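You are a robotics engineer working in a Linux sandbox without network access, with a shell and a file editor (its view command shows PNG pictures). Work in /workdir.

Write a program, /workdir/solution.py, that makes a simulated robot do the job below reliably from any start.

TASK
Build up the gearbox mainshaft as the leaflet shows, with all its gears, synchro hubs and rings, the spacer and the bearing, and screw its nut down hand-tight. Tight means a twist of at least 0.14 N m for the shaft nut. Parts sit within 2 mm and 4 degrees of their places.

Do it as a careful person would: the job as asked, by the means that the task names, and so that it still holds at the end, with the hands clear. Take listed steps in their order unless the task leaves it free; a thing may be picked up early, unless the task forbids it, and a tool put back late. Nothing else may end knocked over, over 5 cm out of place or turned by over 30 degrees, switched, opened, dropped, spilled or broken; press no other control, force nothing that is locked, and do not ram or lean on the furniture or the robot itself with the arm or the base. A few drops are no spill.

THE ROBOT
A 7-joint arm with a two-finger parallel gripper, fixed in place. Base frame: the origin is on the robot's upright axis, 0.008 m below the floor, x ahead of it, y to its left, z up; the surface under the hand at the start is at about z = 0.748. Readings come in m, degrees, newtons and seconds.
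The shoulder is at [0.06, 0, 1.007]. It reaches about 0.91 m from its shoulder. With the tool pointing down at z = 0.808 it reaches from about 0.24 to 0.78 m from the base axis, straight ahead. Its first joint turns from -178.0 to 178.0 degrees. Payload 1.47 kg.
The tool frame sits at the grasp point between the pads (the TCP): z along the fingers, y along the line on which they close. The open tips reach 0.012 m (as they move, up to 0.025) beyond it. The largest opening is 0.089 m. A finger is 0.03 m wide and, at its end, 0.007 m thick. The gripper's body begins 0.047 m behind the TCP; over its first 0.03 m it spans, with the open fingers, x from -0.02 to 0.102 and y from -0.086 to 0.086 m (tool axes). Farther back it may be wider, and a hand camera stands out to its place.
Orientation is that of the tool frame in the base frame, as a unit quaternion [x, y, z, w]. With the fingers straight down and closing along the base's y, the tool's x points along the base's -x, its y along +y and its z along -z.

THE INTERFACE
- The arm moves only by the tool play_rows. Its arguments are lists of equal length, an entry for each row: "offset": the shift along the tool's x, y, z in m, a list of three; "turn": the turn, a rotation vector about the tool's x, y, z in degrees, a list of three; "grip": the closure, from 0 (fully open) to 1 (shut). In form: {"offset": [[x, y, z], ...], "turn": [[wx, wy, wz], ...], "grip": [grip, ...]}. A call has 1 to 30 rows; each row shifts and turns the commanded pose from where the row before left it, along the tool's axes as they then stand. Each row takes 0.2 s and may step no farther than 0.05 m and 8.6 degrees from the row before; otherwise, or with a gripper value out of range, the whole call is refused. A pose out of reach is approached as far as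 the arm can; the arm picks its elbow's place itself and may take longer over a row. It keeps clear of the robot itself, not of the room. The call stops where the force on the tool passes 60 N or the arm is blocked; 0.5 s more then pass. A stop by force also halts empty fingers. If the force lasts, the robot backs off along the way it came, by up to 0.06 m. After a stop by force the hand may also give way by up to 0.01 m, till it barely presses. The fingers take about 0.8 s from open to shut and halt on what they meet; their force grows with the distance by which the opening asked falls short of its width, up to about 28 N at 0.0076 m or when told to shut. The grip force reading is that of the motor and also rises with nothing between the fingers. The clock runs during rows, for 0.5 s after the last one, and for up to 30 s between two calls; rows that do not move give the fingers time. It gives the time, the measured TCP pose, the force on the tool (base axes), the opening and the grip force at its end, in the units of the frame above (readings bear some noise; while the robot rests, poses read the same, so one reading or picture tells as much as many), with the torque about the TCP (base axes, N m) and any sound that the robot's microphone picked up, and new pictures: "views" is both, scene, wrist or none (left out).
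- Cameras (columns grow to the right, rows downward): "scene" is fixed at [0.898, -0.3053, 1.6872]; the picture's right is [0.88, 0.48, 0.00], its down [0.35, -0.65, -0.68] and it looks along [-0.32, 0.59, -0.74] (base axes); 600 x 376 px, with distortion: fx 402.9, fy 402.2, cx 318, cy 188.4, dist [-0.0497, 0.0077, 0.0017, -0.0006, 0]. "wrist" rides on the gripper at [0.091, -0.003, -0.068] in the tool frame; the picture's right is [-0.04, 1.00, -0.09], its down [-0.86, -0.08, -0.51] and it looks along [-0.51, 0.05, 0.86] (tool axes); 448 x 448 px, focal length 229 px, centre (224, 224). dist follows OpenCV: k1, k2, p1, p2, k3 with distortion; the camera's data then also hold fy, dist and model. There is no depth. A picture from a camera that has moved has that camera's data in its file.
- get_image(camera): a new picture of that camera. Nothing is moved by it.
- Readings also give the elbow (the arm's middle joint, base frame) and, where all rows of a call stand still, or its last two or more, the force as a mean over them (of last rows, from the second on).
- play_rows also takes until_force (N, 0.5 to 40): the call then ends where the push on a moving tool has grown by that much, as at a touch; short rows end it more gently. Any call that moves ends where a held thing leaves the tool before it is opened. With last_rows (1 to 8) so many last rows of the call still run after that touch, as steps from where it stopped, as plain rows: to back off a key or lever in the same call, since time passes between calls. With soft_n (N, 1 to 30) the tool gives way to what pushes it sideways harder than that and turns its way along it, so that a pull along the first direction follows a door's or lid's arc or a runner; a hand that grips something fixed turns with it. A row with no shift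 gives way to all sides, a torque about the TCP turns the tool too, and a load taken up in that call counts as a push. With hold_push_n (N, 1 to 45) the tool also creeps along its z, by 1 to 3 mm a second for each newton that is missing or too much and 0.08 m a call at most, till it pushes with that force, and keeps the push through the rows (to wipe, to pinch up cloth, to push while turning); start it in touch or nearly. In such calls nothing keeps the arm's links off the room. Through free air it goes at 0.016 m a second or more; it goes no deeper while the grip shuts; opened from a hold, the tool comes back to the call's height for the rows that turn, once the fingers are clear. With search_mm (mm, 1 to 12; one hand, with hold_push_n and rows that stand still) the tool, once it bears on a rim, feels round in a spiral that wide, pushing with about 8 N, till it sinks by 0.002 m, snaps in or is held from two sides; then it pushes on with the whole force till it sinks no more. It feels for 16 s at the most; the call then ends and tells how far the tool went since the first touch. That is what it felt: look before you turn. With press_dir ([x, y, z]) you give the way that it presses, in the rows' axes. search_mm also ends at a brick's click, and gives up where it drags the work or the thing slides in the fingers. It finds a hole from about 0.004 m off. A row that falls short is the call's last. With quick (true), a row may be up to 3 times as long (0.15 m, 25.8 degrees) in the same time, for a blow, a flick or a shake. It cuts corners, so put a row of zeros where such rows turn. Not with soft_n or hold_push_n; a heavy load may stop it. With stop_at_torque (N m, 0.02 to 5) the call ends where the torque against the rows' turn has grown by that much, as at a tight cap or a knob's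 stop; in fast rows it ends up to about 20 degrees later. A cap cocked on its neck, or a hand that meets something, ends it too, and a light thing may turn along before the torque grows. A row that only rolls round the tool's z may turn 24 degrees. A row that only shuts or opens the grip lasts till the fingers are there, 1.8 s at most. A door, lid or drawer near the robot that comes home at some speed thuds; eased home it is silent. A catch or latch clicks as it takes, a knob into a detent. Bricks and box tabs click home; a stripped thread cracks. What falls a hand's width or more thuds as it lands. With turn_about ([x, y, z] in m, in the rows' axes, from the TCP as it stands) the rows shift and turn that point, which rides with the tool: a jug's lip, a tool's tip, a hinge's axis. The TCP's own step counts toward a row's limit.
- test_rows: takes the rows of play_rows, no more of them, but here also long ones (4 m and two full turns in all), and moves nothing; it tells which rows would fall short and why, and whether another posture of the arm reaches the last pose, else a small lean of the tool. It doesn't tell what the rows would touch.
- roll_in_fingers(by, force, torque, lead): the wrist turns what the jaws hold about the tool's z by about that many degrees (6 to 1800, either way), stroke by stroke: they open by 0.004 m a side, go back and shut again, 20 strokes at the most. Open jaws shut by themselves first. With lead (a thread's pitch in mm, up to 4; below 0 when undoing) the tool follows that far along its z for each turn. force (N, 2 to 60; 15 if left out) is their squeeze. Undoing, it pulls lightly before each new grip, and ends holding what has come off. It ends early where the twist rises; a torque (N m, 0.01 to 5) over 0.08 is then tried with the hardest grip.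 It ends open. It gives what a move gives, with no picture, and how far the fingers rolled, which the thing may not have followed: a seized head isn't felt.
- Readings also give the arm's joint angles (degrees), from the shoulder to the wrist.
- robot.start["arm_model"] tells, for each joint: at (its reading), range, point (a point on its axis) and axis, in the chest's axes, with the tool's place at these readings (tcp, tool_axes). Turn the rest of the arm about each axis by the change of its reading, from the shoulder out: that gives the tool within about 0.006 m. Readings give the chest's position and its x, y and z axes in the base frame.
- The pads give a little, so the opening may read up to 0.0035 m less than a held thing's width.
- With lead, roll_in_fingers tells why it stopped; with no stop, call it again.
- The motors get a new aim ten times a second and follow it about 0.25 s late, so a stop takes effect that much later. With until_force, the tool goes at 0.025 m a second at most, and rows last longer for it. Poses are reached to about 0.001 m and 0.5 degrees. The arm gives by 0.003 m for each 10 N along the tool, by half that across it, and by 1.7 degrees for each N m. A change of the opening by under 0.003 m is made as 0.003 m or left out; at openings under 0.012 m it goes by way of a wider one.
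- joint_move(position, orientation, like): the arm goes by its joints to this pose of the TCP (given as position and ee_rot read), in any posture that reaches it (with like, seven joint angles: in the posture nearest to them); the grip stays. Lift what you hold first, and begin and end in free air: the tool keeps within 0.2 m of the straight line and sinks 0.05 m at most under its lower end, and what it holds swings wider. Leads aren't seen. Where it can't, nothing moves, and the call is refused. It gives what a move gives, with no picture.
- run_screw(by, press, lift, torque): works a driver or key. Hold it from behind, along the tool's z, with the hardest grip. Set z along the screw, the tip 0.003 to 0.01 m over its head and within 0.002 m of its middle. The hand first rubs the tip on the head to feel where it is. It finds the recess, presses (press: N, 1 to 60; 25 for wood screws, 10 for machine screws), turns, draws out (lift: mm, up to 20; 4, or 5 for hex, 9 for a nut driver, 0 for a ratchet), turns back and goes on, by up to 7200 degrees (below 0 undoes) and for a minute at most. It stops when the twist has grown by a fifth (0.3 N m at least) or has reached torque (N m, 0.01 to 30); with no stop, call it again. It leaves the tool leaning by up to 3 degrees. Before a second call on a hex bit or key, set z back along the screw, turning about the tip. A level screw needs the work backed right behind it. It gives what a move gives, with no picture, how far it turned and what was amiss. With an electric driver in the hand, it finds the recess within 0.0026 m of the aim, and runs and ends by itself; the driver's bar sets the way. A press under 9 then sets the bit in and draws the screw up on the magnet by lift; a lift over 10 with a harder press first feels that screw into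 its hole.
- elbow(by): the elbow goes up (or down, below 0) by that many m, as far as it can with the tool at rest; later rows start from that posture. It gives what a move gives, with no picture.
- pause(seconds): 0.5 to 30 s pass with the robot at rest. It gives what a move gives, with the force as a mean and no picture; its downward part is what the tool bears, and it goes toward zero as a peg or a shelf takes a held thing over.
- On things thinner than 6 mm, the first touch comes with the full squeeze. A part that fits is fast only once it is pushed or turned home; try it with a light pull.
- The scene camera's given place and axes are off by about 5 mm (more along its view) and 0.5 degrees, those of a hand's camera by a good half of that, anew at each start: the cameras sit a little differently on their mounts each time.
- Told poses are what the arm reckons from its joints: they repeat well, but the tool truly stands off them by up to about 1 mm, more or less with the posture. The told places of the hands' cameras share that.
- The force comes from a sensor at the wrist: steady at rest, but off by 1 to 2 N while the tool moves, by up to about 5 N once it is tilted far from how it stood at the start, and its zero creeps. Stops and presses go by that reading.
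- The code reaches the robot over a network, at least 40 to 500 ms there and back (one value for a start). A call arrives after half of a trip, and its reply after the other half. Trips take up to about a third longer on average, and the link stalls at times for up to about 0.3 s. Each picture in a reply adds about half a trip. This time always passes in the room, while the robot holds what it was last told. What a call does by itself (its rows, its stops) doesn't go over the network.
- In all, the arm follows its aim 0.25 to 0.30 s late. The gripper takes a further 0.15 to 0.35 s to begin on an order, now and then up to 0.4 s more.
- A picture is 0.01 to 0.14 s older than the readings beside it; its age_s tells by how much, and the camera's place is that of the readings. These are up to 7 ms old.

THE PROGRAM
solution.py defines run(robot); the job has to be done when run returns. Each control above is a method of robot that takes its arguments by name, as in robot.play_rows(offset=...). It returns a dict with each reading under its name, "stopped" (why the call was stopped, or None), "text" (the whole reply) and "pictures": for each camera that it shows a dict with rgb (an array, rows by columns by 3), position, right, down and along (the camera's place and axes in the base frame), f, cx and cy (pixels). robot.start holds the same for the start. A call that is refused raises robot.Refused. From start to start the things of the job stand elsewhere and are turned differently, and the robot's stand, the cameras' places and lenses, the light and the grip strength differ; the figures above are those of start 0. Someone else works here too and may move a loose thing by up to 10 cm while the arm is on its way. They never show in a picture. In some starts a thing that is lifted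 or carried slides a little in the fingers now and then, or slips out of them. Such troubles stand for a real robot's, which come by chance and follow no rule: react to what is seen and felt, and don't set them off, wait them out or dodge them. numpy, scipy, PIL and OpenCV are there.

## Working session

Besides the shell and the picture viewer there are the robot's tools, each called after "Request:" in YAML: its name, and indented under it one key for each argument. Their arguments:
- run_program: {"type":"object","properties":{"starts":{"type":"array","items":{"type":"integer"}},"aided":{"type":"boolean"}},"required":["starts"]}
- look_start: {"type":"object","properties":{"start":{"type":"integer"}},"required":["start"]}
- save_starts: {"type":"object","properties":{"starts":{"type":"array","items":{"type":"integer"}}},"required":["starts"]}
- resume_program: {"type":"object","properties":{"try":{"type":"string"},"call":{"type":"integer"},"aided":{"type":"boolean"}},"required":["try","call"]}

Start 0 reads:
t: 0.0
position: [0.3945, 0.2419, 1.2217]
ee_rot: [0.0, 1.0, 0.0, 0.0]
contact_force: [0.0, 0.0, 0.0]
ft_torque: [0.0, 0.0, 0.0]
gripper_width: 0.089
finger_force: 0.1
joint angles: [36.8, -5.0, -0.9, 79.7, -0.1, 105.3, -144.1]
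elbow: [0.0819, 0.015, 1.303]
chest position: [-0.0, 0.0, 1.007]
chest axes: [[1.0, 0.0003, 0.0], [-0.0003, 1.0, 0.0], [0.0, 0.0, 1.0]]
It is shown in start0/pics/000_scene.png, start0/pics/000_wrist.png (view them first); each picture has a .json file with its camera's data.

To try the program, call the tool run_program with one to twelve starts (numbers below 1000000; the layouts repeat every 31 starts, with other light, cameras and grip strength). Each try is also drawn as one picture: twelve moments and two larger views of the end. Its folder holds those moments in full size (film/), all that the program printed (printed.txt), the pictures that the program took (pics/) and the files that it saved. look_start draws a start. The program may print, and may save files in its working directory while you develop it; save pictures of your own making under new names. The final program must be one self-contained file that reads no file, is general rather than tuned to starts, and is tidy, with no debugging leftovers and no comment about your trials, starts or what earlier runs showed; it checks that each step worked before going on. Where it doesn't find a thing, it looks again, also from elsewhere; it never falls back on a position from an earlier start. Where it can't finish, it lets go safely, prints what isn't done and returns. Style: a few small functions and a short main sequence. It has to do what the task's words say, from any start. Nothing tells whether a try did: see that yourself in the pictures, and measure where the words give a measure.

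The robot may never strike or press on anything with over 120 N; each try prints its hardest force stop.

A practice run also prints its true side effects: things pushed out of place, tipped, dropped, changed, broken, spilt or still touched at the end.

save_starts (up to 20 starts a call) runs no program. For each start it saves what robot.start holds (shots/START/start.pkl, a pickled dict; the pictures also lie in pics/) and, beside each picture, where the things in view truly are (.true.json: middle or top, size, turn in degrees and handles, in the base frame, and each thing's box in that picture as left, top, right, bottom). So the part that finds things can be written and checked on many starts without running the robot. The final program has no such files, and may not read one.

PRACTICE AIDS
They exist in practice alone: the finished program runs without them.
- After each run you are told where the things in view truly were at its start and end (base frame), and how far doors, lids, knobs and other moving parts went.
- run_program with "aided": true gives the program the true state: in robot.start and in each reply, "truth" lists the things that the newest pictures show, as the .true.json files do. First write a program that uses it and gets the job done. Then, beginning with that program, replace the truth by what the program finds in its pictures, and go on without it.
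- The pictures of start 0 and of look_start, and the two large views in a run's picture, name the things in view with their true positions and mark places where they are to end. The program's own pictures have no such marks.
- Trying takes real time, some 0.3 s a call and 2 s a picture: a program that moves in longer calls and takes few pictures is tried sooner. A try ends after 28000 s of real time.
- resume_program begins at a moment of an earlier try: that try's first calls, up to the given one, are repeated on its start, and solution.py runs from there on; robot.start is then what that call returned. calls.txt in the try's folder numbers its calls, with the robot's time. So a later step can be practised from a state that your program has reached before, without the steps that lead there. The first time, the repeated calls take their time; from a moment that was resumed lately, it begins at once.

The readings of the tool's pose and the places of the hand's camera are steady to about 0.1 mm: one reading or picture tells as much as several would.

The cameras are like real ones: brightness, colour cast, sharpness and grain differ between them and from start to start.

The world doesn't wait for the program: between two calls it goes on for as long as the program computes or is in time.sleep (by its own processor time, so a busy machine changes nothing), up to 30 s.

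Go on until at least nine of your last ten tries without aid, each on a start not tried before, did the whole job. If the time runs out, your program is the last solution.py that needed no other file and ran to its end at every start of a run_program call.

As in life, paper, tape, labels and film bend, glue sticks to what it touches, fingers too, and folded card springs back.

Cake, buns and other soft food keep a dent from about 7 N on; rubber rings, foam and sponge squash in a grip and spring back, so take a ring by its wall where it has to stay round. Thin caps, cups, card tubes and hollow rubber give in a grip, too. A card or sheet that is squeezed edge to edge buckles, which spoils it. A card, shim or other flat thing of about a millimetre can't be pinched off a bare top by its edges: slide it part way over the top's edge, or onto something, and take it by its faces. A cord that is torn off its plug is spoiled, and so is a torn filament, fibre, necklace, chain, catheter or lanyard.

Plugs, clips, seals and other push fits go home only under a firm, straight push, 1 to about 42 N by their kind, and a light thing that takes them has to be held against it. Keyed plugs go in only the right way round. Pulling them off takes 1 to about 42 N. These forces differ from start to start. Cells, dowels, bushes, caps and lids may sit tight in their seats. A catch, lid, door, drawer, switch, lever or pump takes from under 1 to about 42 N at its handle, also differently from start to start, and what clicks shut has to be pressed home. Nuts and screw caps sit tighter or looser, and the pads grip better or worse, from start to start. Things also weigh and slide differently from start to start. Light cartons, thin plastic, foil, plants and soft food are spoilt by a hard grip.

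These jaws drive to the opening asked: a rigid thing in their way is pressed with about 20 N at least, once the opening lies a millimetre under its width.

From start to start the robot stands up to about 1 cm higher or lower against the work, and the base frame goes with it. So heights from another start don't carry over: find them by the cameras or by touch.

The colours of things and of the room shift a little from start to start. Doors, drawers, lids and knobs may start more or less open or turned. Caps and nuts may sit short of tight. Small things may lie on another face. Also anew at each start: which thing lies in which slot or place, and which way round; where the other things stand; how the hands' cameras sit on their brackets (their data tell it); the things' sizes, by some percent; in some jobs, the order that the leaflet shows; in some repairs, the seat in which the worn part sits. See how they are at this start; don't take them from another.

```bash
cd /workdir; ls -laR . | head -50; cat start0/pics/*.json; nproc; free -g; python3 -c "import cv2, numpy, scipy; print(cv2.__version__, numpy.__version__, scipy.__version__)"
```

```text
.:
total 16
drwxr-xr-x  4 agent agent 4096 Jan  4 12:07 .
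drwxr-xr-x 22 root  root  4096 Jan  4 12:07 ..
drwxr-xr-x  2 agent agent 4096 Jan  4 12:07 pics
drwxr-xr-x  3 agent agent 4096 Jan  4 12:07 start0

./pics:
total 8
drwxr-xr-x 2 agent agent 4096 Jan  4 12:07 .
drwxr-xr-x 4 agent agent 4096 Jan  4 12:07 ..

./start0:
total 12
drwxr-xr-x 3 agent agent 4096 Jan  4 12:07 .
drwxr-xr-x 4 agent agent 4096 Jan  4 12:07 ..
drwxr-xr-x 2 agent agent 4096 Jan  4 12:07 pics

./start0/pics:
total 688
drwxr-xr-x 2 agent agent   4096 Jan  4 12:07 .
drwxr-xr-x 3 agent agent   4096 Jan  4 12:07 ..
-rw-r--r-- 1 agent agent    275 Jan  1  1970 000_scene.json
-rw-r--r-- 1 agent agent 367999 Jan  1  1970 000_scene.png
-rw-r--r-- 1 agent agent    196 Jan  1  1970 000_wrist.json
-rw-r--r-- 1 agent agent 315571 Jan  1  1970 000_wrist.png
{"position": [0.898, -0.3053, 1.6872], "right": [0.8766, 0.4811, 0.0], "down": [0.3549, -0.6466, -0.6753], "along": [-0.3249, 0.592, -0.7376], "f": 402.9, "cx": 318.0, "cy": 188.4, "fy": 402.2, "dist": [-0.0497, 0.0077, 0.0017, -0.0006, 0], "model": "radial", "age_s": 0.044}{"position": [0.303, 0.2405, 1.2907], "right": [0.0429, 0.9953, 0.0871], "down": [0.8596, -0.0812, 0.5045], "along": [0.5092, 0.0533, -0.859], "f": 229.4, "cx": 224.0, "cy": 224.0, "age_s": 0.025}2
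               total        used        free      shared  buff/cache   available
Mem:               3           0           3           0           0           3
Swap:              0           0           0
4.12.0 2.3.5 1.16.1
```

View /workdir/start0/pics/000_scene.png

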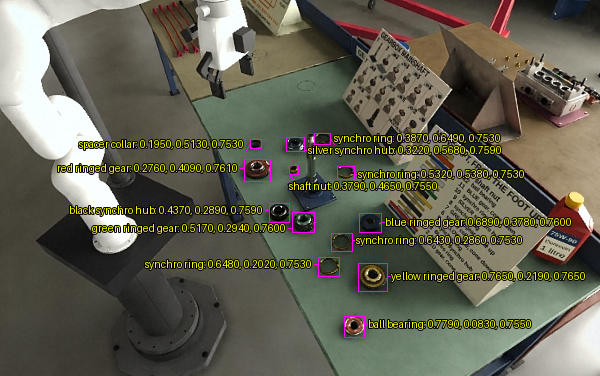

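View /workdir/start0/pics/000_wrist.png

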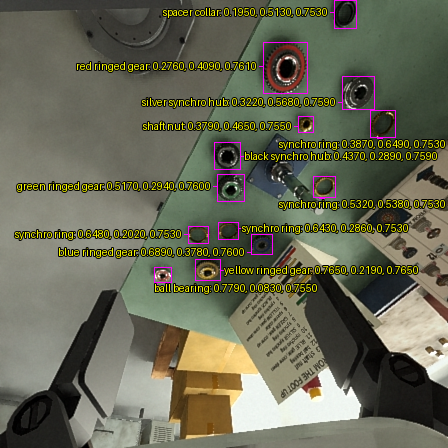

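Request:
save_starts:
  starts: [0,1,2,3,4,5,6,7,8,9,10,11,12,13,14,15,16,17,18,19]

```text
shots/0: start.pkl, pics/000_scene.true.json, pics/000_wrist.true.json
shots/1: start.pkl, pics/000_scene.true.json, pics/000_wrist.true.json
shots/2: start.pkl, pics/000_scene.true.json, pics/000_wrist.true.json
shots/3: start.pkl, pics/000_scene.true.json, pics/000_wrist.true.json
shots/4: start.pkl, pics/000_scene.true.json, pics/000_wrist.true.json
shots/5: start.pkl, pics/000_scene.true.json, pics/000_wrist.true.json
shots/6: start.pkl, pics/000_scene.true.json, pics/000_wrist.true.json
shots/7: start.pkl, pics/000_scene.true.json, pics/000_wrist.true.json
shots/8: start.pkl, pics/000_scene.true.json, pics/000_wrist.true.json
shots/9: start.pkl, pics/000_scene.true.json, pics/000_wrist.true.json
shots/10: start.pkl, pics/000_scene.true.json, pics/000_wrist.true.json
shots/11: start.pkl, pics/000_scene.true.json, pics/000_wrist.true.json
shots/12: start.pkl, pics/000_scene.true.json, pics/000_wrist.true.json
shots/13: start.pkl, pics/000_scene.true.json, pics/000_wrist.true.json
shots/14: start.pkl, pics/000_scene.true.json, pics/000_wrist.true.json
shots/15: start.pkl, pics/000_scene.true.json, pics/000_wrist.true.json
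shots/16: start.pkl, pics/000_scene.true.json, pics/000_wrist.true.json
shots/17: start.pkl, pics/000_scene.true.json, pics/000_wrist.true.json
shots/18: start.pkl, pics/000_scene.true.json, pics/000_wrist.true.json
shots/19: start.pkl, pics/000_scene.true.json, pics/000_wrist.true.json
```

Request:
look_start:
  start: 1

```text
t: 0.0
position: [0.2127, 0.3287, 1.2343]
ee_rot: [0.0, 1.0, 0.001, 0.0]
contact_force: [0.0, 0.0, 0.0]
ft_torque: [0.0, 0.0, 0.0]
gripper_width: 0.089
finger_force: 0.1
joint angles: [63.9, -13.5, 0.9, 86.0, 0.2, 107.4, -115.2]
elbow: [0.0517, -0.0151, 1.304]
chest position: [-0.0, -0.0, 1.0072]
chest axes: [[1.0, 0.0002, 0.0], [-0.0002, 1.0, 0.0], [0.0, 0.0, 1.0]]
pictures: runs/002_start1/pics/000_scene.png, runs/002_start1/pics/000_wrist.png
```

```bash
cd /workdir; ls shots/0 shots/0/pics; cat shots/0/pics/000_scene.true.json; echo; python3 -c "
import pickle
s=pickle.load(open('shots/0/start.pkl','rb'))
for k,v in s.items():
    if k!='pictures': print(k,':',v)
for k,v in s['pictures'].items():
    print(k,{a:(b if a!='rgb' else b.shape) for a,b in v.items()})
"
```

```text
shots/0:
pics
start.pkl

shots/0/pics:
000_scene.json
000_scene.png
000_scene.true.json
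000_wrist.json
000_wrist.png
000_wrist.true.json
{"time_s": 0.0, "things": [{"name": "red ringed gear", "centre": [0.276, 0.409, 0.761], "size": [0.083, 0.083, 0.026], "yaw": -134.0, "tilt": 0, "foot_top_z": [0.748, 0.774], "box": [244, 159, 270, 181]}, {"name": "synchro ring", "centre": [0.387, 0.649, 0.753], "size": [0.055, 0.055, 0.01], "yaw": -159.0, "tilt": 0, "foot_top_z": [0.748, 0.758], "box": [314, 133, 330, 144]}, {"name": "black synchro hub", "centre": [0.437, 0.289, 0.759], "size": [0.06, 0.06, 0.022], "yaw": 135.0, "tilt": 0, "foot_top_z": [0.748, 0.77], "box": [269, 203, 289, 222]}, {"name": "synchro ring", "centre": [0.532, 0.538, 0.753], "size": [0.055, 0.055, 0.01], "yaw": -141.0, "tilt": 0, "foot_top_z": [0.748, 0.758], "box": [337, 166, 354, 179]}, {"name": "yellow ringed gear", "centre": [0.765, 0.219, 0.765], "size": [0.073, 0.073, 0.034], "yaw": 155.0, "tilt": 0, "foot_top_z": [0.748, 0.782], "box": [358, 263, 387, 291]}, {"name": "spacer collar", "centre": [0.195, 0.513, 0.753], "size": [0.038, 0.038, 0.01], "yaw": 33.0, "tilt": 0, "foot_top_z": [0.748, 0.758], "box": [250, 139, 261, 148]}, {"name": "green ringed gear", "centre": [0.517, 0.294, 0.76], "size": [0.066, 0.066, 0.025], "yaw": -20.0, "tilt": 0, "foot_top_z": [0.748, 0.773], "box": [292, 212, 314, 232]}, {"name": "synchro ring", "centre": [0.648, 0.202, 0.753], "size": [0.055, 0.055, 0.01], "yaw": -4.0, "tilt": 0, "foot_top_z": [0.748, 0.758], "box": [318, 257, 339, 276]}, {"name": "silver synchro hub", "centre": [0.322, 0.568, 0.759], "size": [0.06, 0.06, 0.022], "yaw": 26.0, "tilt": 0, "foot_top_z": [0.748, 0.77], "box": [286, 137, 304, 151]}, {"name": "synchro ring", "centre": [0.643, 0.286, 0.753], "size": [0.055, 0.055, 0.01], "yaw": -95.0, "tilt": 0, "foot_top_z": [0.748, 0.758], "box":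 [331, 233, 352, 251]}, {"name": "blue ringed gear", "centre": [0.689, 0.378, 0.76], "size": [0.059, 0.059, 0.025], "yaw": 116.0, "tilt": 0, "foot_top_z": [0.748, 0.773], "box": [359, 213, 381, 232]}, {"name": "ball bearing", "centre": [0.779, 0.083, 0.755], "size": [0.047, 0.047, 0.014], "yaw": -86.0, "tilt": 0, "foot_top_z": [0.748, 0.762], "box": [344, 316, 364, 337]}, {"name": "shaft nut", "centre": [0.379, 0.465, 0.755], "size": [0.027, 0.031, 0.014], "yaw": 83.0, "tilt": 0, "foot_top_z": [0.748, 0.762], "box": [289, 165, 298, 174]}]}
stopped : None
text : t: 0.0
position: [0.3945, 0.2419, 1.2217]
ee_rot: [0.0, 1.0, 0.0, 0.0]
contact_force: [0.0, 0.0, 0.0]
ft_torque: [0.0, 0.0, 0.0]
gripper_width: 0.089
finger_force: 0.1
joint angles: [36.8, -5.0, -0.9, 79.7, -0.1, 105.3, -144.1]
elbow: [0.0819, 0.015, 1.303]
chest position: [-0.0, 0.0, 1.007]
chest axes: [[1.0, 0.0003, 0.0], [-0.0003, 1.0, 0.0], [0.0, 0.0, 1.0]]
t : 0.0
position : [0.3945, 0.2419, 1.2217]
ee_rot : [0.0, 1.0, 0.0, 0.0]
contact_force : [0.0, 0.0, 0.0]
ft_torque : [0.0, 0.0, 0.0]
gripper_width : 0.089
finger_force : 0.1
joint angles : [36.8, -5.0, -0.9, 79.7, -0.1, 105.3, -144.1]
elbow : [0.0819, 0.015, 1.303]
chest position : [-0.0, 0.0, 1.007]
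chest axes : [[1.0, 0.0003, 0.0], [-0.0003, 1.0, 0.0], [0.0, 0.0, 1.0]]
arm_model : {'at': [36.82, -5.0, -0.89, 79.72, -0.08, 105.28, -144.05], 'range': [[-175.0, 175.0], [-116.0, 118.0], [-175.0, 175.0], [-3.0, 181.0], [-175.0, 175.0], [-95.0, 178.0], [-175.0, 175.0]], 'point': [[0.06, 0.0, 0.0], [0.06, 0.0, 0.0], [0.0395, -0.0153, 0.2919], [0.0819, 0.0154, 0.2965], [0.333, 0.1971, 0.4615], [0.333, 0.1971, 0.4615], [0.3946, 0.2417, 0.3645]], 'axis': [[0.0, 0.0, 1.0], [-0.5993, 0.8005, 0.0], [-0.0698, -0.0523, 0.9962], [-0.5869, 0.8097, 0.0014], [0.7813, 0.5658, 0.2635], [-0.5866, 0.8099, 0.0], [0.0, -0.0001, -1.0]], 'slides': [False, False, False, False, False, False, False], 'tcp': [0.3946, 0.2417, 0.2147], 'tool_axes': [[-1.0, 0.0006, 0.0], [0.0006, 1.0, -0.0001], [0.0, -0.0001, -1.0]]}
scene {'position': array([ 0.898 , -0.3053,  1.6872]), 'right': array([0.8766, 0.4811, 0.    ]), 'down': array([ 0.3549, -0.6466, -0.6753]), 'along': array([-0.3249,  0.592 , -0.7376]), 'f': 402.9, 'cx': 318.0, 'cy': 188.4, 'fy': 402.2, 'dist': array([-0.0497,  0.0077,  0.0017, -0.0006,  0.    ]), 'model': 'radial', 'age_s': 0.044, 'rgb': (376, 600, 3)}
wrist {'position': array([0.303 , 0.2405, 1.2907]), 'right': array([0.0429, 0.9953, 0.0871]), 'down': array([ 0.8596, -0.0812,  0.5045]), 'along': array([ 0.5092,  0.0533, -0.859 ]), 'f': 229.4, 'cx': 224.0, 'cy': 224.0, 'age_s': 0.025, 'rgb': (448, 448, 3)}
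```

View /workdir/runs/002_start1/pics/000_scene.png

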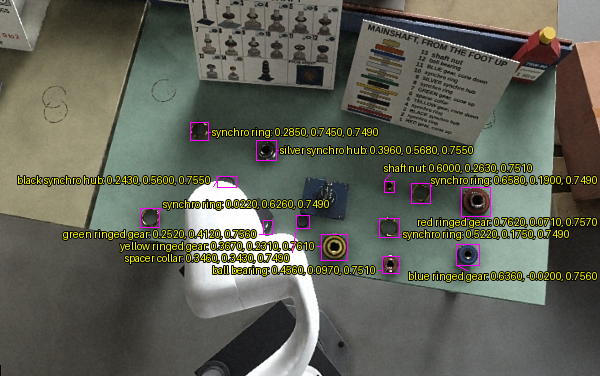

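Request:
save_starts:
  starts: [20,21,22,23,24,25,26,27,28,29,30,31,32,33,34,35,36,37,38,39]

```text
shots/20: start.pkl, pics/000_scene.true.json, pics/000_wrist.true.json
shots/21: start.pkl, pics/000_scene.true.json, pics/000_wrist.true.json
shots/22: start.pkl, pics/000_scene.true.json, pics/000_wrist.true.json
shots/23: start.pkl, pics/000_scene.true.json, pics/000_wrist.true.json
shots/24: start.pkl, pics/000_scene.true.json, pics/000_wrist.true.json
shots/25: start.pkl, pics/000_scene.true.json, pics/000_wrist.true.json
shots/26: start.pkl, pics/000_scene.true.json, pics/000_wrist.true.json
shots/27: start.pkl, pics/000_scene.true.json, pics/000_wrist.true.json
shots/28: start.pkl, pics/000_scene.true.json, pics/000_wrist.true.json
shots/29: start.pkl, pics/000_scene.true.json, pics/000_wrist.true.json
shots/30: start.pkl, pics/000_scene.true.json, pics/000_wrist.true.json
shots/31: start.pkl, pics/000_scene.true.json, pics/000_wrist.true.json
shots/32: start.pkl, pics/000_scene.true.json, pics/000_wrist.true.json
shots/33: start.pkl, pics/000_scene.true.json, pics/000_wrist.true.json
shots/34: start.pkl, pics/000_scene.true.json, pics/000_wrist.true.json
shots/35: start.pkl, pics/000_scene.true.json, pics/000_wrist.true.json
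shots/36: start.pkl, pics/000_scene.true.json, pics/000_wrist.true.json
shots/37: start.pkl, pics/000_scene.true.json, pics/000_wrist.true.json
shots/38: start.pkl, pics/000_scene.true.json, pics/000_wrist.true.json
shots/39: start.pkl, pics/000_scene.true.json, pics/000_wrist.true.json
```

```bash
cd /workdir; mkdir -p dev; cat > dev/sheet.py <<'E'
import cv2,sys,numpy as np
def sheet(files,cols,out,scale=1):
    ims=[cv2.imread(f) if isinstance(f,str) else f for f in files]
    ims=[cv2.resize(i,None,fx=scale,fy=scale,interpolation=cv2.INTER_CUBIC if scale>=1 else cv2.INTER_AREA) for i in ims]
    h=max(i.shape[0] for i in ims);w=max(i.shape[1] for i in ims)
    rows=(len(ims)+cols-1)//cols
    S=np.zeros((rows*h,cols*w,3),np.uint8)
    for k,i in enumerate(ims):
        S[k//cols*h:k//cols*h+i.shape[0],k%cols*w:k%cols*w+i.shape[1]]=i
    cv2.imwrite(out,S)
if __name__=='__main__':
    sheet(sys.argv[4:],int(sys.argv[1]),sys.argv[3],float(sys.argv[2]))
E
python3 dev/sheet.py 3 1 dev/s1.png $(for i in 0 1 2 3 4 5 6 7 8 9 10 11; do echo shots/$i/pics/000_scene.png; done)
python3 dev/sheet.py 4 1 dev/s2.png $(for i in 0 1 2 3 4 5 6 7 8 9 10 11; do echo shots/$i/pics/000_wrist.png; done)
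python3 dev/sheet.py 1 3 dev/s3.png shots/1/pics/000_scene.png
```

```text
(no output)
```

View /workdir/dev/s1.png

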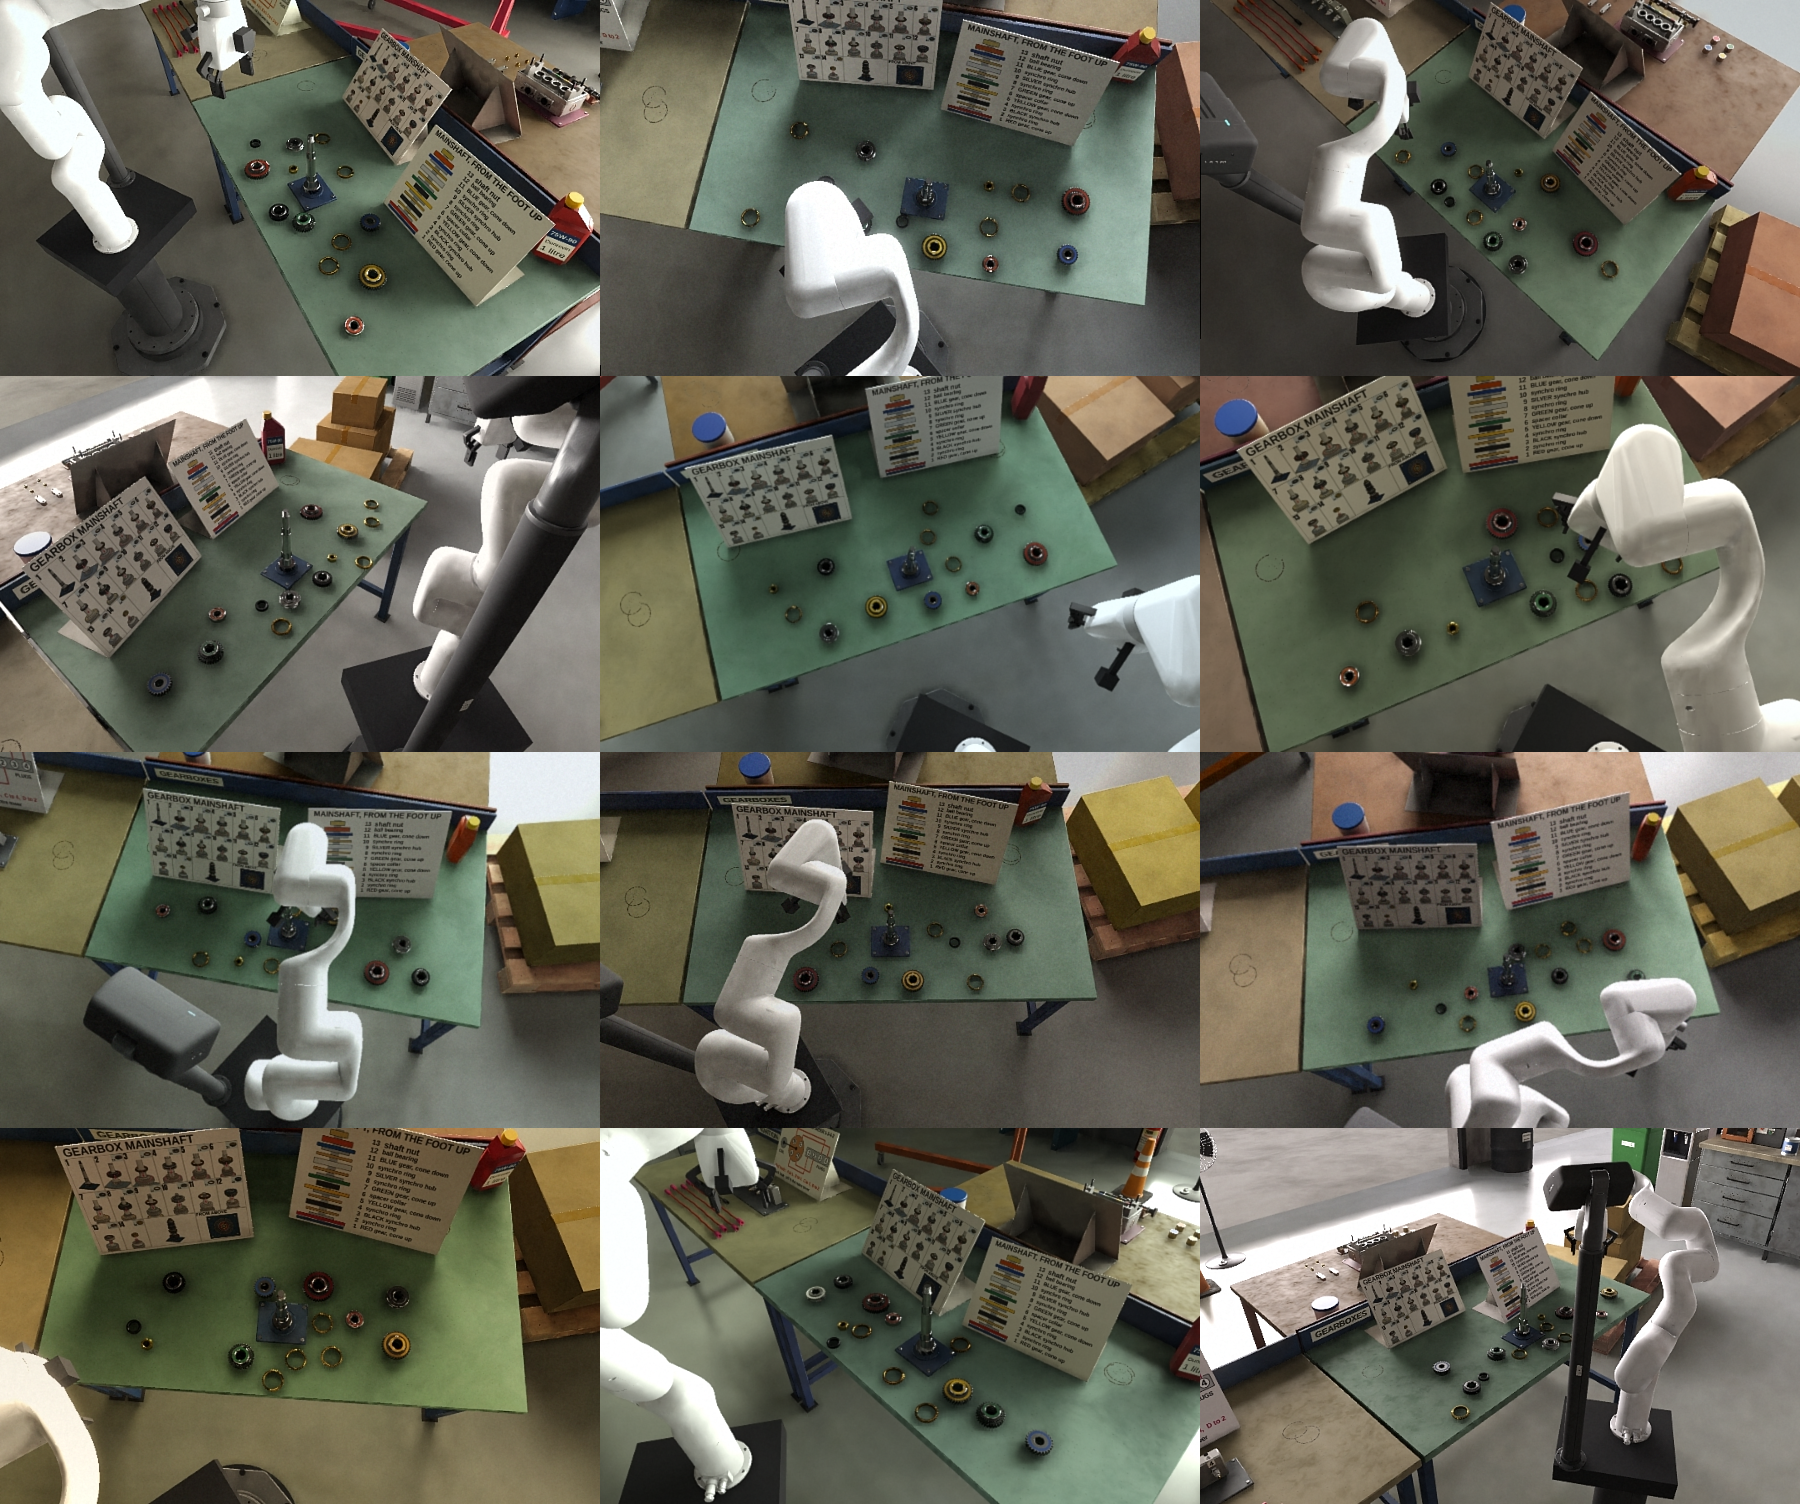

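View /workdir/dev/s2.png

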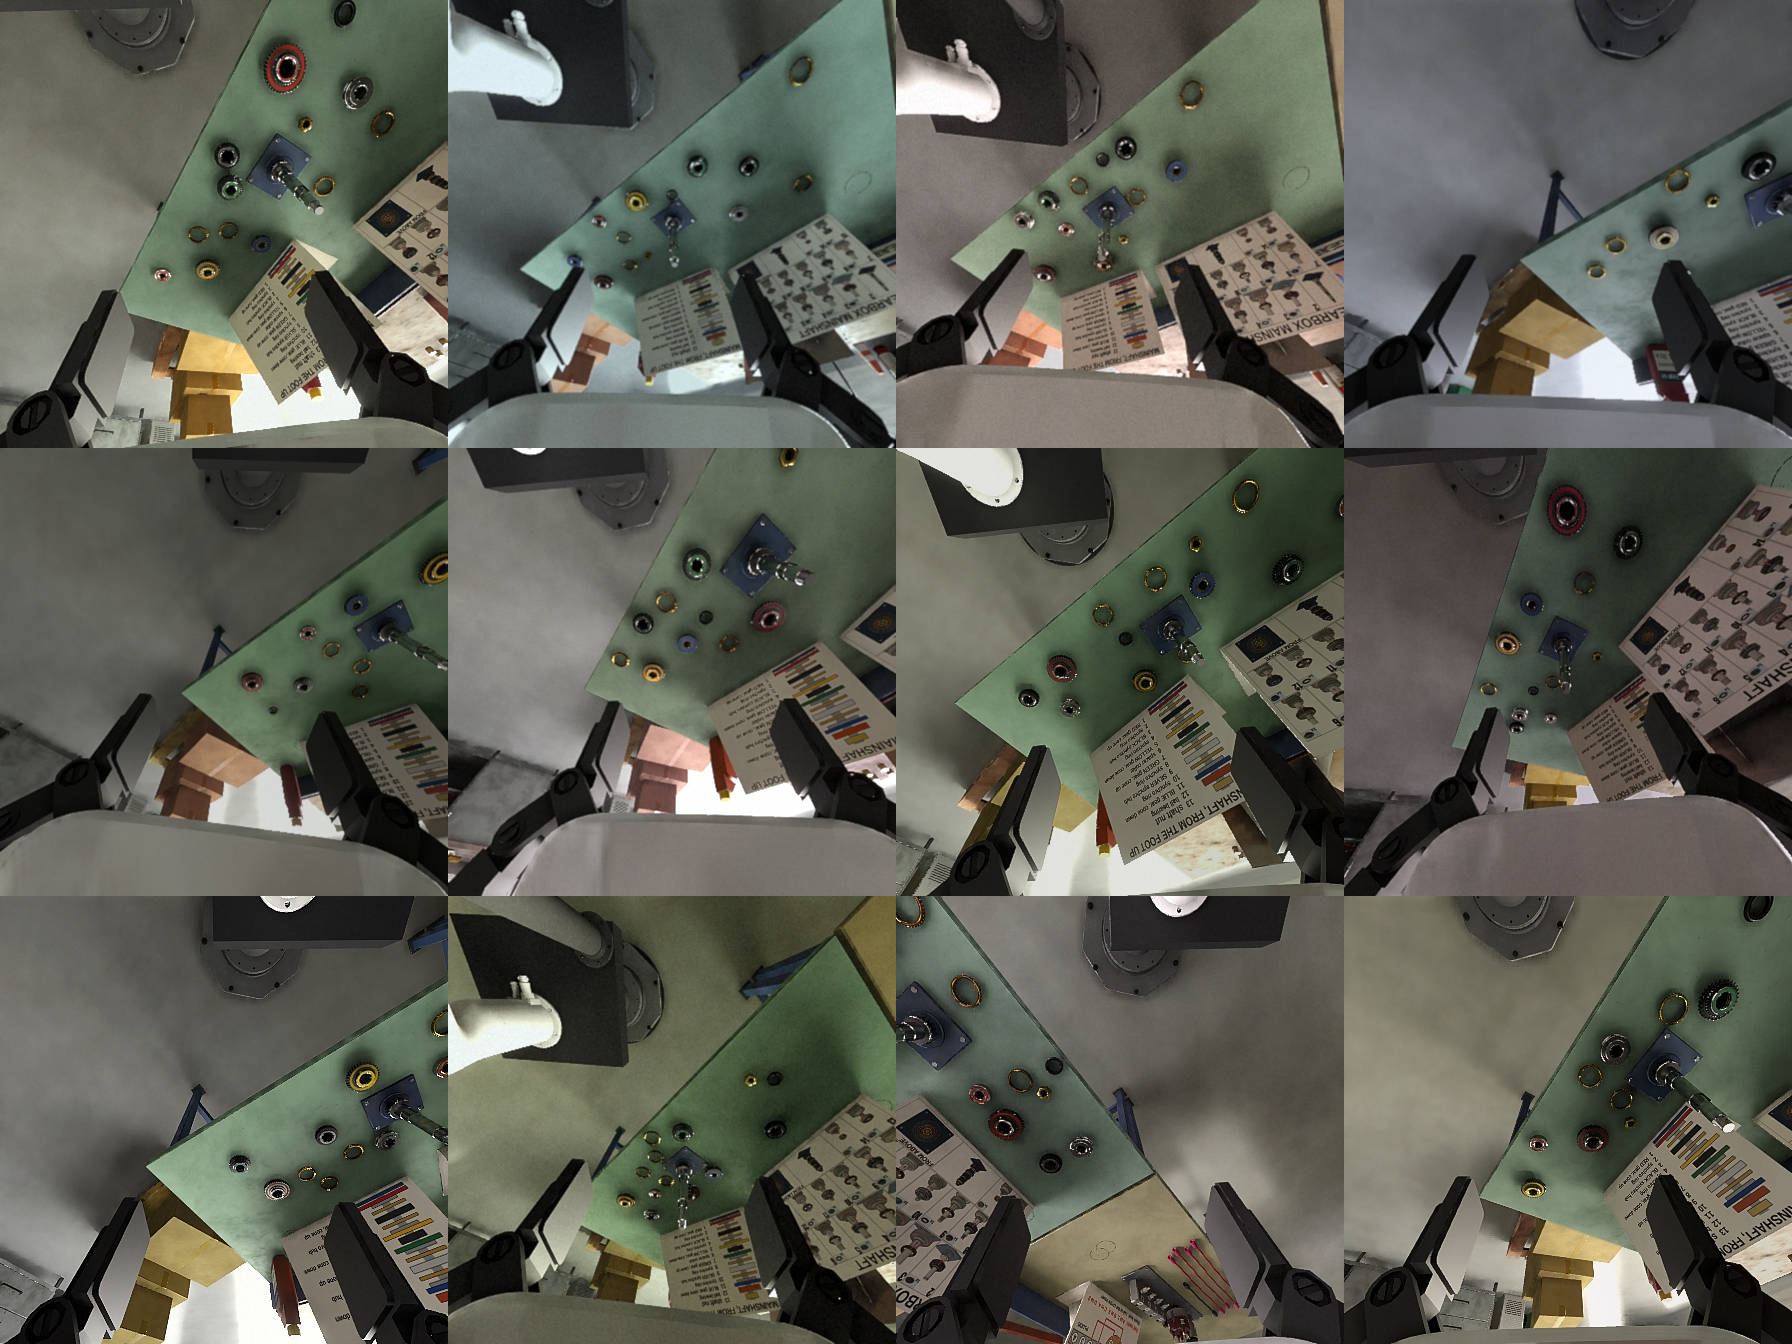

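View /workdir/dev/s3.png

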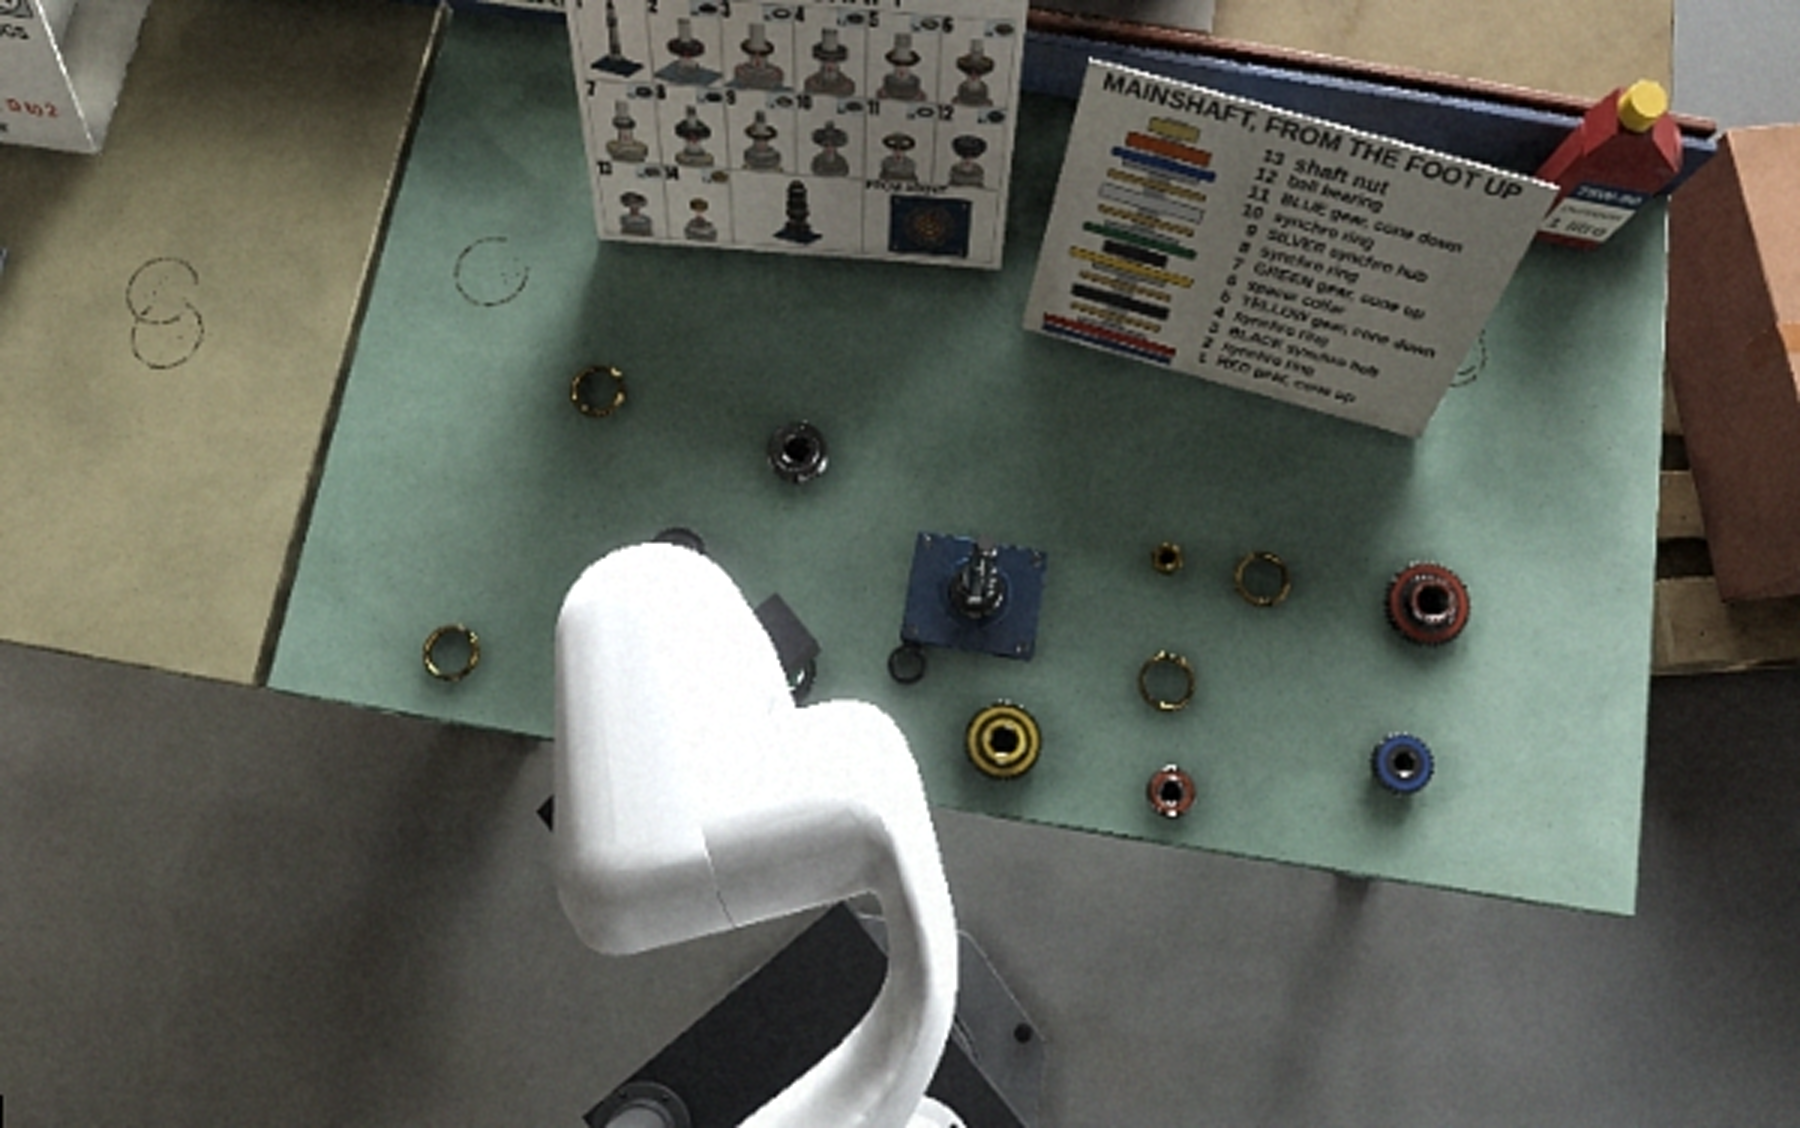

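```bash
cd /workdir; cat > dev/stats.py <<'E'
import json,pickle,numpy as np
from scipy.spatial.transform import Rotation as R
from collections import defaultdict
D=defaultdict(list)
for s in range(40):
    th={}
    for c in ('scene','wrist'):
        for t in json.load(open(f'shots/{s}/pics/000_{c}.true.json'))['things']:
            th[(t['name'],tuple(t['centre']))]=t
    st=pickle.load(open(f'shots/{s}/start.pkl','rb'))
    P=np.array([t['centre'] for t in th.values()])
    r=np.hypot(P[:,0]-.06,P[:,1]);a=np.degrees(np.arctan2(P[:,1],P[:,0]-.06))
    w=st['pictures']['wrist'];Rt=R.from_quat(st['ee_rot']).as_matrix()
    print(s,len(th),'r %.2f %.2f'%(r.min(),r.max()),'a %.0f %.0f'%(a.min(),a.max()),'z',list(th.values())[0]['foot_top_z'][0],st['position'],st['ee_rot'],'cam',np.round(Rt.T@(w['position']-st['position']),3),np.round(Rt.T@w['along'],2),w['f'],w['rgb'].shape,'dist' in w, st['gripper_width'])
    for t in th.values(): D[t['name']].append(t['size']+[t['tilt']])
for k,v in D.items():
    v=np.array(v);print(k,len(v),v.min(0),v.max(0))
E
python3 dev/stats.py
```

```text
0 13 r 0.46 0.74 a 7 75 z 0.748 [0.3945, 0.2419, 1.2217] [0.0, 1.0, 0.0, 0.0] cam [ 0.092 -0.001 -0.069] [-0.51  0.05  0.86] 229.4 (448, 448, 3) False 0.089
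1 13 r 0.38 0.78 a -2 93 z 0.744 [0.2127, 0.3287, 1.2343] [0.0, 1.0, 0.001, 0.0] cam [ 0.091  0.003 -0.065] [-0.51  0.03  0.86] 184.6 (448, 448, 3) False 0.089
2 13 r 0.32 0.67 a 2 96 z 0.738 [0.1591, 0.3765, 1.236] [0.001, 1.0, 0.0, 0.0] cam [ 0.085  0.    -0.067] [-0.49  0.05  0.87] 185.2 (448, 448, 3) False 0.0888
3 13 r 0.43 0.76 a -11 75 z 0.74 [0.4065, -0.2267, 1.1456] [0.0, 1.0, 0.0, 0.001] cam [ 0.083 -0.    -0.064] [-0.56 -0.02  0.83] 215.4 (448, 448, 3) False 0.0888
4 13 r 0.47 0.79 a 5 78 z 0.743 [0.3978, -0.0027, 1.2418] [0.003, 1.0, 0.002, -0.001] cam [ 0.086  0.003 -0.065] [-0.54 -0.06  0.84] 193.1 (448, 448, 3) False 0.0887
5 13 r 0.42 0.69 a 8 101 z 0.75 [0.3578, 0.2936, 1.2146] [0.0, 1.0, 0.0, 0.0] cam [ 0.09  -0.005 -0.069] [-0.58 -0.07  0.81] 192.5 (448, 448, 3) False 0.0887
6 13 r 0.35 0.73 a -8 80 z 0.734 [0.3337, 0.2262, 1.2346] [-0.001, 1.0, 0.0, 0.0] cam [ 0.087 -0.005 -0.068] [-0.44 -0.02  0.9 ] 220.3 (448, 448, 3) False 0.0889
7 12 r 0.34 0.85 a -3 56 z 0.745 [0.3955, 0.2401, 1.1974] [-0.001, 1.0, 0.001, 0.0] cam [ 0.09  -0.002 -0.068] [-0.58  0.01  0.82] 195.2 (448, 448, 3) False 0.0889
8 13 r 0.41 0.71 a -6 80 z 0.749 [0.3657, -0.0919, 1.1966] [0.0, 1.0, 0.0, 0.0] cam [ 0.092 -0.001 -0.066] [-0.45 -0.02  0.89] 219.3 (448, 448, 3) False 0.0888
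9 13 r 0.45 0.80 a 16 81 z 0.74 [0.0844, 0.3827, 1.2167] [0.0, 1.0, 0.0, 0.0] cam [ 0.092  0.003 -0.066] [-0.51 -0.04  0.86] 200.1 (448, 448, 3) False 0.0889
10 13 r 0.44 0.74 a -98 -22 z 0.743 [0.3625, -0.1479, 1.2367] [-0.001, 1.0, 0.0, 0.0] cam [ 0.088  0.002 -0.067] [-0.45  0.04  0.89] 228.1 (448, 448, 3) False 0.0888
11 13 r 0.48 0.80 a 7 96 z 0.743 [0.3963, 0.1908, 1.1671] [-0.001, 1.0, 0.0, 0.002] cam [ 0.094  0.001 -0.065] [-0.54  0.02  0.84] 220.8 (448, 448, 3) False 0.0888
12 13 r 0.31 0.63 a -26 71 z 0.746 [0.3573, 0.073, 1.2416] [0.0, 1.0, 0.0, 0.0] cam [ 0.088 -0.001 -0.07 ] [-0.48 -0.03  0.87] 211.6 (448, 448, 3) False 0.0888
13 13 r 0.40 0.78 a -23 60 z 0.734 [0.3642, 0.1437, 1.1453] [0.0, 1.0, 0.001, 0.0] cam [ 0.093 -0.003 -0.066] [-0.46  0.01  0.89] 211.0 (448, 448, 3) False 0.0888
14 13 r 0.38 0.81 a -17 70 z 0.746 [0.3043, 0.2868, 1.2497] [0.0, 1.0, 0.0, 0.0] cam [ 0.093  0.001 -0.065] [-0.55 -0.04  0.84] 201.2 (448, 448, 3) False 0.0888
15 13 r 0.35 0.70 a -24 67 z 0.735 [0.2831, 0.1498, 1.2042] [-0.001, 1.0, 0.0, 0.0] cam [ 0.086 -0.003 -0.067] [-0.45 -0.05  0.89] 224.9 (448, 448, 3) False 0.0888
16 13 r 0.38 0.76 a 3 99 z 0.735 [0.1639, 0.3552, 1.2383] [0.002, 1.0, 0.0, -0.001] cam [ 0.094 -0.001 -0.069] [-0.46  0.01  0.89] 229.7 (448, 448, 3) False 0.0888
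17 13 r 0.28 0.76 a -34 65 z 0.738 [0.3905, 0.0306, 1.1834] [0.0, 1.0, 0.0, 0.0] cam [ 0.088  0.006 -0.065] [-0.56 -0.04  0.83] 199.2 (448, 448, 3) False 0.0888
18 13 r 0.41 0.74 a 4 75 z 0.746 [0.3908, -0.0319, 1.1495] [-0.001, 1.0, 0.001, 0.001] cam [ 0.089  0.004 -0.066] [-0.48  0.04  0.88] 206.8 (448, 448, 3) False 0.0888
19 13 r 0.37 0.71 a -2 87 z 0.732 [0.2653, 0.3739, 1.1243] [0.0, 1.0, 0.0, 0.0] cam [ 0.088 -0.001 -0.067] [-0.54  0.02  0.84] 212.6 (448, 448, 3) False 0.0888
20 13 r 0.41 0.79 a -82 3 z 0.739 [0.2209, -0.2918, 1.1894] [0.0, 1.0, 0.0, 0.0] cam [ 0.088 -0.002 -0.066] [-0.53 -0.06  0.85] 199.6 (448, 448, 3) False 0.0888
21 13 r 0.47 0.80 a -6 71 z 0.747 [0.108, 0.3764, 1.2145] [0.0, 1.0, 0.0, 0.0] cam [ 0.094 -0.    -0.07 ] [-0.56 -0.01  0.83] 214.4 (448, 448, 3) False 0.0889
22 13 r 0.38 0.82 a -2 72 z 0.73 [0.1206, 0.3957, 1.1395] [0.0, 1.0, -0.001, 0.0] cam [ 0.086 -0.004 -0.065] [-0.55  0.03  0.84] 229.0 (448, 448, 3) False 0.0888
23 13 r 0.34 0.69 a -3 66 z 0.731 [0.303, 0.1047, 1.2125] [0.0, 1.0, 0.0, 0.0] cam [ 0.089 -0.001 -0.069] [-0.58 -0.03  0.82] 203.2 (448, 448, 3) False 0.0887
24 13 r 0.39 0.74 a -7 82 z 0.749 [0.3346, 0.2034, 1.2642] [0.0, 1.0, 0.0, 0.0] cam [ 0.089 -0.    -0.065] [-0.52  0.02  0.85] 191.9 (448, 448, 3) False 0.0887
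25 13 r 0.41 0.84 a -10 64 z 0.748 [0.369, -0.0391, 1.1757] [0.001, 1.0, 0.001, -0.001] cam [ 0.086 -0.    -0.065] [-0.55 -0.03  0.84] 216.7 (448, 448, 3) False 0.0888
26 13 r 0.30 0.67 a -19 70 z 0.749 [0.4291, 0.1739, 1.1554] [0.0, 1.0, 0.0, 0.0] cam [ 0.084 -0.001 -0.065] [-0.47  0.01  0.88] 188.6 (448, 448, 3) False 0.0889
27 12 r 0.38 0.74 a -20 62 z 0.744 [0.1738, 0.3699, 1.1519] [0.001, 1.0, 0.001, 0.0] cam [ 0.089 -0.004 -0.064] [-0.55 -0.02  0.83] 207.4 (448, 448, 3) False 0.089
28 13 r 0.42 0.80 a 12 90 z 0.737 [0.2611, 0.3822, 1.2343] [-0.001, 1.0, 0.0, 0.0] cam [ 0.09   0.005 -0.064] [-0.53  0.05  0.85] 184.0 (448, 448, 3) False 0.0887
29 13 r 0.40 0.76 a -3 83 z 0.746 [0.3842, 0.0819, 1.1927] [0.0, 1.0, -0.001, -0.001] cam [ 0.088  0.003 -0.068] [-0.54 -0.06  0.84] 191.8 (448, 448, 3) False 0.0888
30 13 r 0.33 0.81 a -14 62 z 0.748 [0.4205, -0.1127, 1.1734] [0.0, 1.0, 0.0, 0.0] cam [ 0.088  0.006 -0.07 ] [-0.45 -0.    0.89] 192.0 (448, 448, 3) False 0.0888
31 13 r 0.46 0.74 a 7 75 z 0.748 [0.1539, 0.3464, 1.1438] [0.0, 1.0, 0.0, 0.0] cam [ 0.09  -0.005 -0.069] [-0.45 -0.04  0.89] 217.9 (448, 448, 3) False 0.0888
32 13 r 0.38 0.78 a -2 93 z 0.744 [0.3121, 0.2365, 1.2274] [0.0, 1.0, 0.0, 0.0] cam [ 0.09   0.006 -0.068] [-0.57 -0.02  0.82] 183.8 (448, 448, 3) False 0.0888
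33 13 r 0.32 0.67 a 2 96 z 0.738 [0.3416, 0.1488, 1.217] [0.001, 1.0, 0.0, 0.0] cam [ 0.09  -0.003 -0.068] [-0.54 -0.04  0.84] 218.7 (448, 448, 3) False 0.0888
34 13 r 0.43 0.76 a -11 75 z 0.74 [0.3676, -0.0722, 1.2034] [-0.001, 1.0, 0.0, 0.0] cam [ 0.094  0.006 -0.068] [-0.5  -0.05  0.86] 205.3 (448, 448, 3) False 0.0888
35 13 r 0.47 0.79 a 5 78 z 0.743 [0.3195, -0.0211, 1.1728] [0.001, 1.0, 0.0, 0.0] cam [ 0.09   0.001 -0.064] [-0.55  0.03  0.83] 198.8 (448, 448, 3) False 0.0888
36 13 r 0.42 0.69 a 8 101 z 0.75 [0.2797, 0.274, 1.2586] [0.0, 1.0, -0.001, -0.001] cam [ 0.09  -0.002 -0.064] [-0.47  0.05  0.88] 211.0 (448, 448, 3) False 0.0888
37 13 r 0.35 0.73 a -8 80 z 0.734 [0.3832, 0.0841, 1.1485] [0.003, 1.0, 0.0, 0.0] cam [ 0.092  0.001 -0.065] [-0.56  0.06  0.83] 222.4 (448, 448, 3) False 0.0888
38 13 r 0.34 0.85 a -3 78 z 0.745 [0.3033, 0.2671, 1.1961] [0.001, 1.0, 0.0, 0.0] cam [ 0.095  0.003 -0.069] [-0.53  0.07  0.85] 181.9 (448, 448, 3) False 0.0888
39 13 r 0.41 0.71 a -6 80 z 0.749 [0.3728, -0.136, 1.2377] [0.0, 1.0, 0.0, 0.0] cam [ 0.086  0.002 -0.065] [-0.59  0.    0.81] 226.9 (448, 448, 3) False 0.0888
red ringed gear 40 [0.078 0.078 0.024 0.   ] [0.091 0.091 0.028 0.   ]
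synchro ring 159 [0.051 0.051 0.009 0.   ] [0.06  0.06  0.011 0.   ]
black synchro hub 40 [0.055 0.055 0.02  0.   ] [0.065 0.065 0.024 0.   ]
yellow ringed gear 40 [0.068 0.068 0.031 0.   ] [0.08  0.08  0.037 0.   ]
spacer collar 39 [0.035 0.035 0.009 0.   ] [0.041 0.041 0.011 0.   ]
green ringed gear 40 [0.062 0.062 0.023 0.   ] [0.073 0.073 0.027 0.   ]
silver synchro hub 40 [0.055 0.055 0.02  0.   ] [0.065 0.065 0.024 0.   ]
blue ringed gear 40 [0.055 0.055 0.023 0.   ] [0.064 0.064 0.027 0.   ]
ball bearing 40 [0.043 0.043 0.013 0.   ] [0.051 0.051 0.015 0.   ]
shaft nut 40 [0.025 0.029 0.013 0.   ] [0.029 0.034 0.015 0.   ]
```

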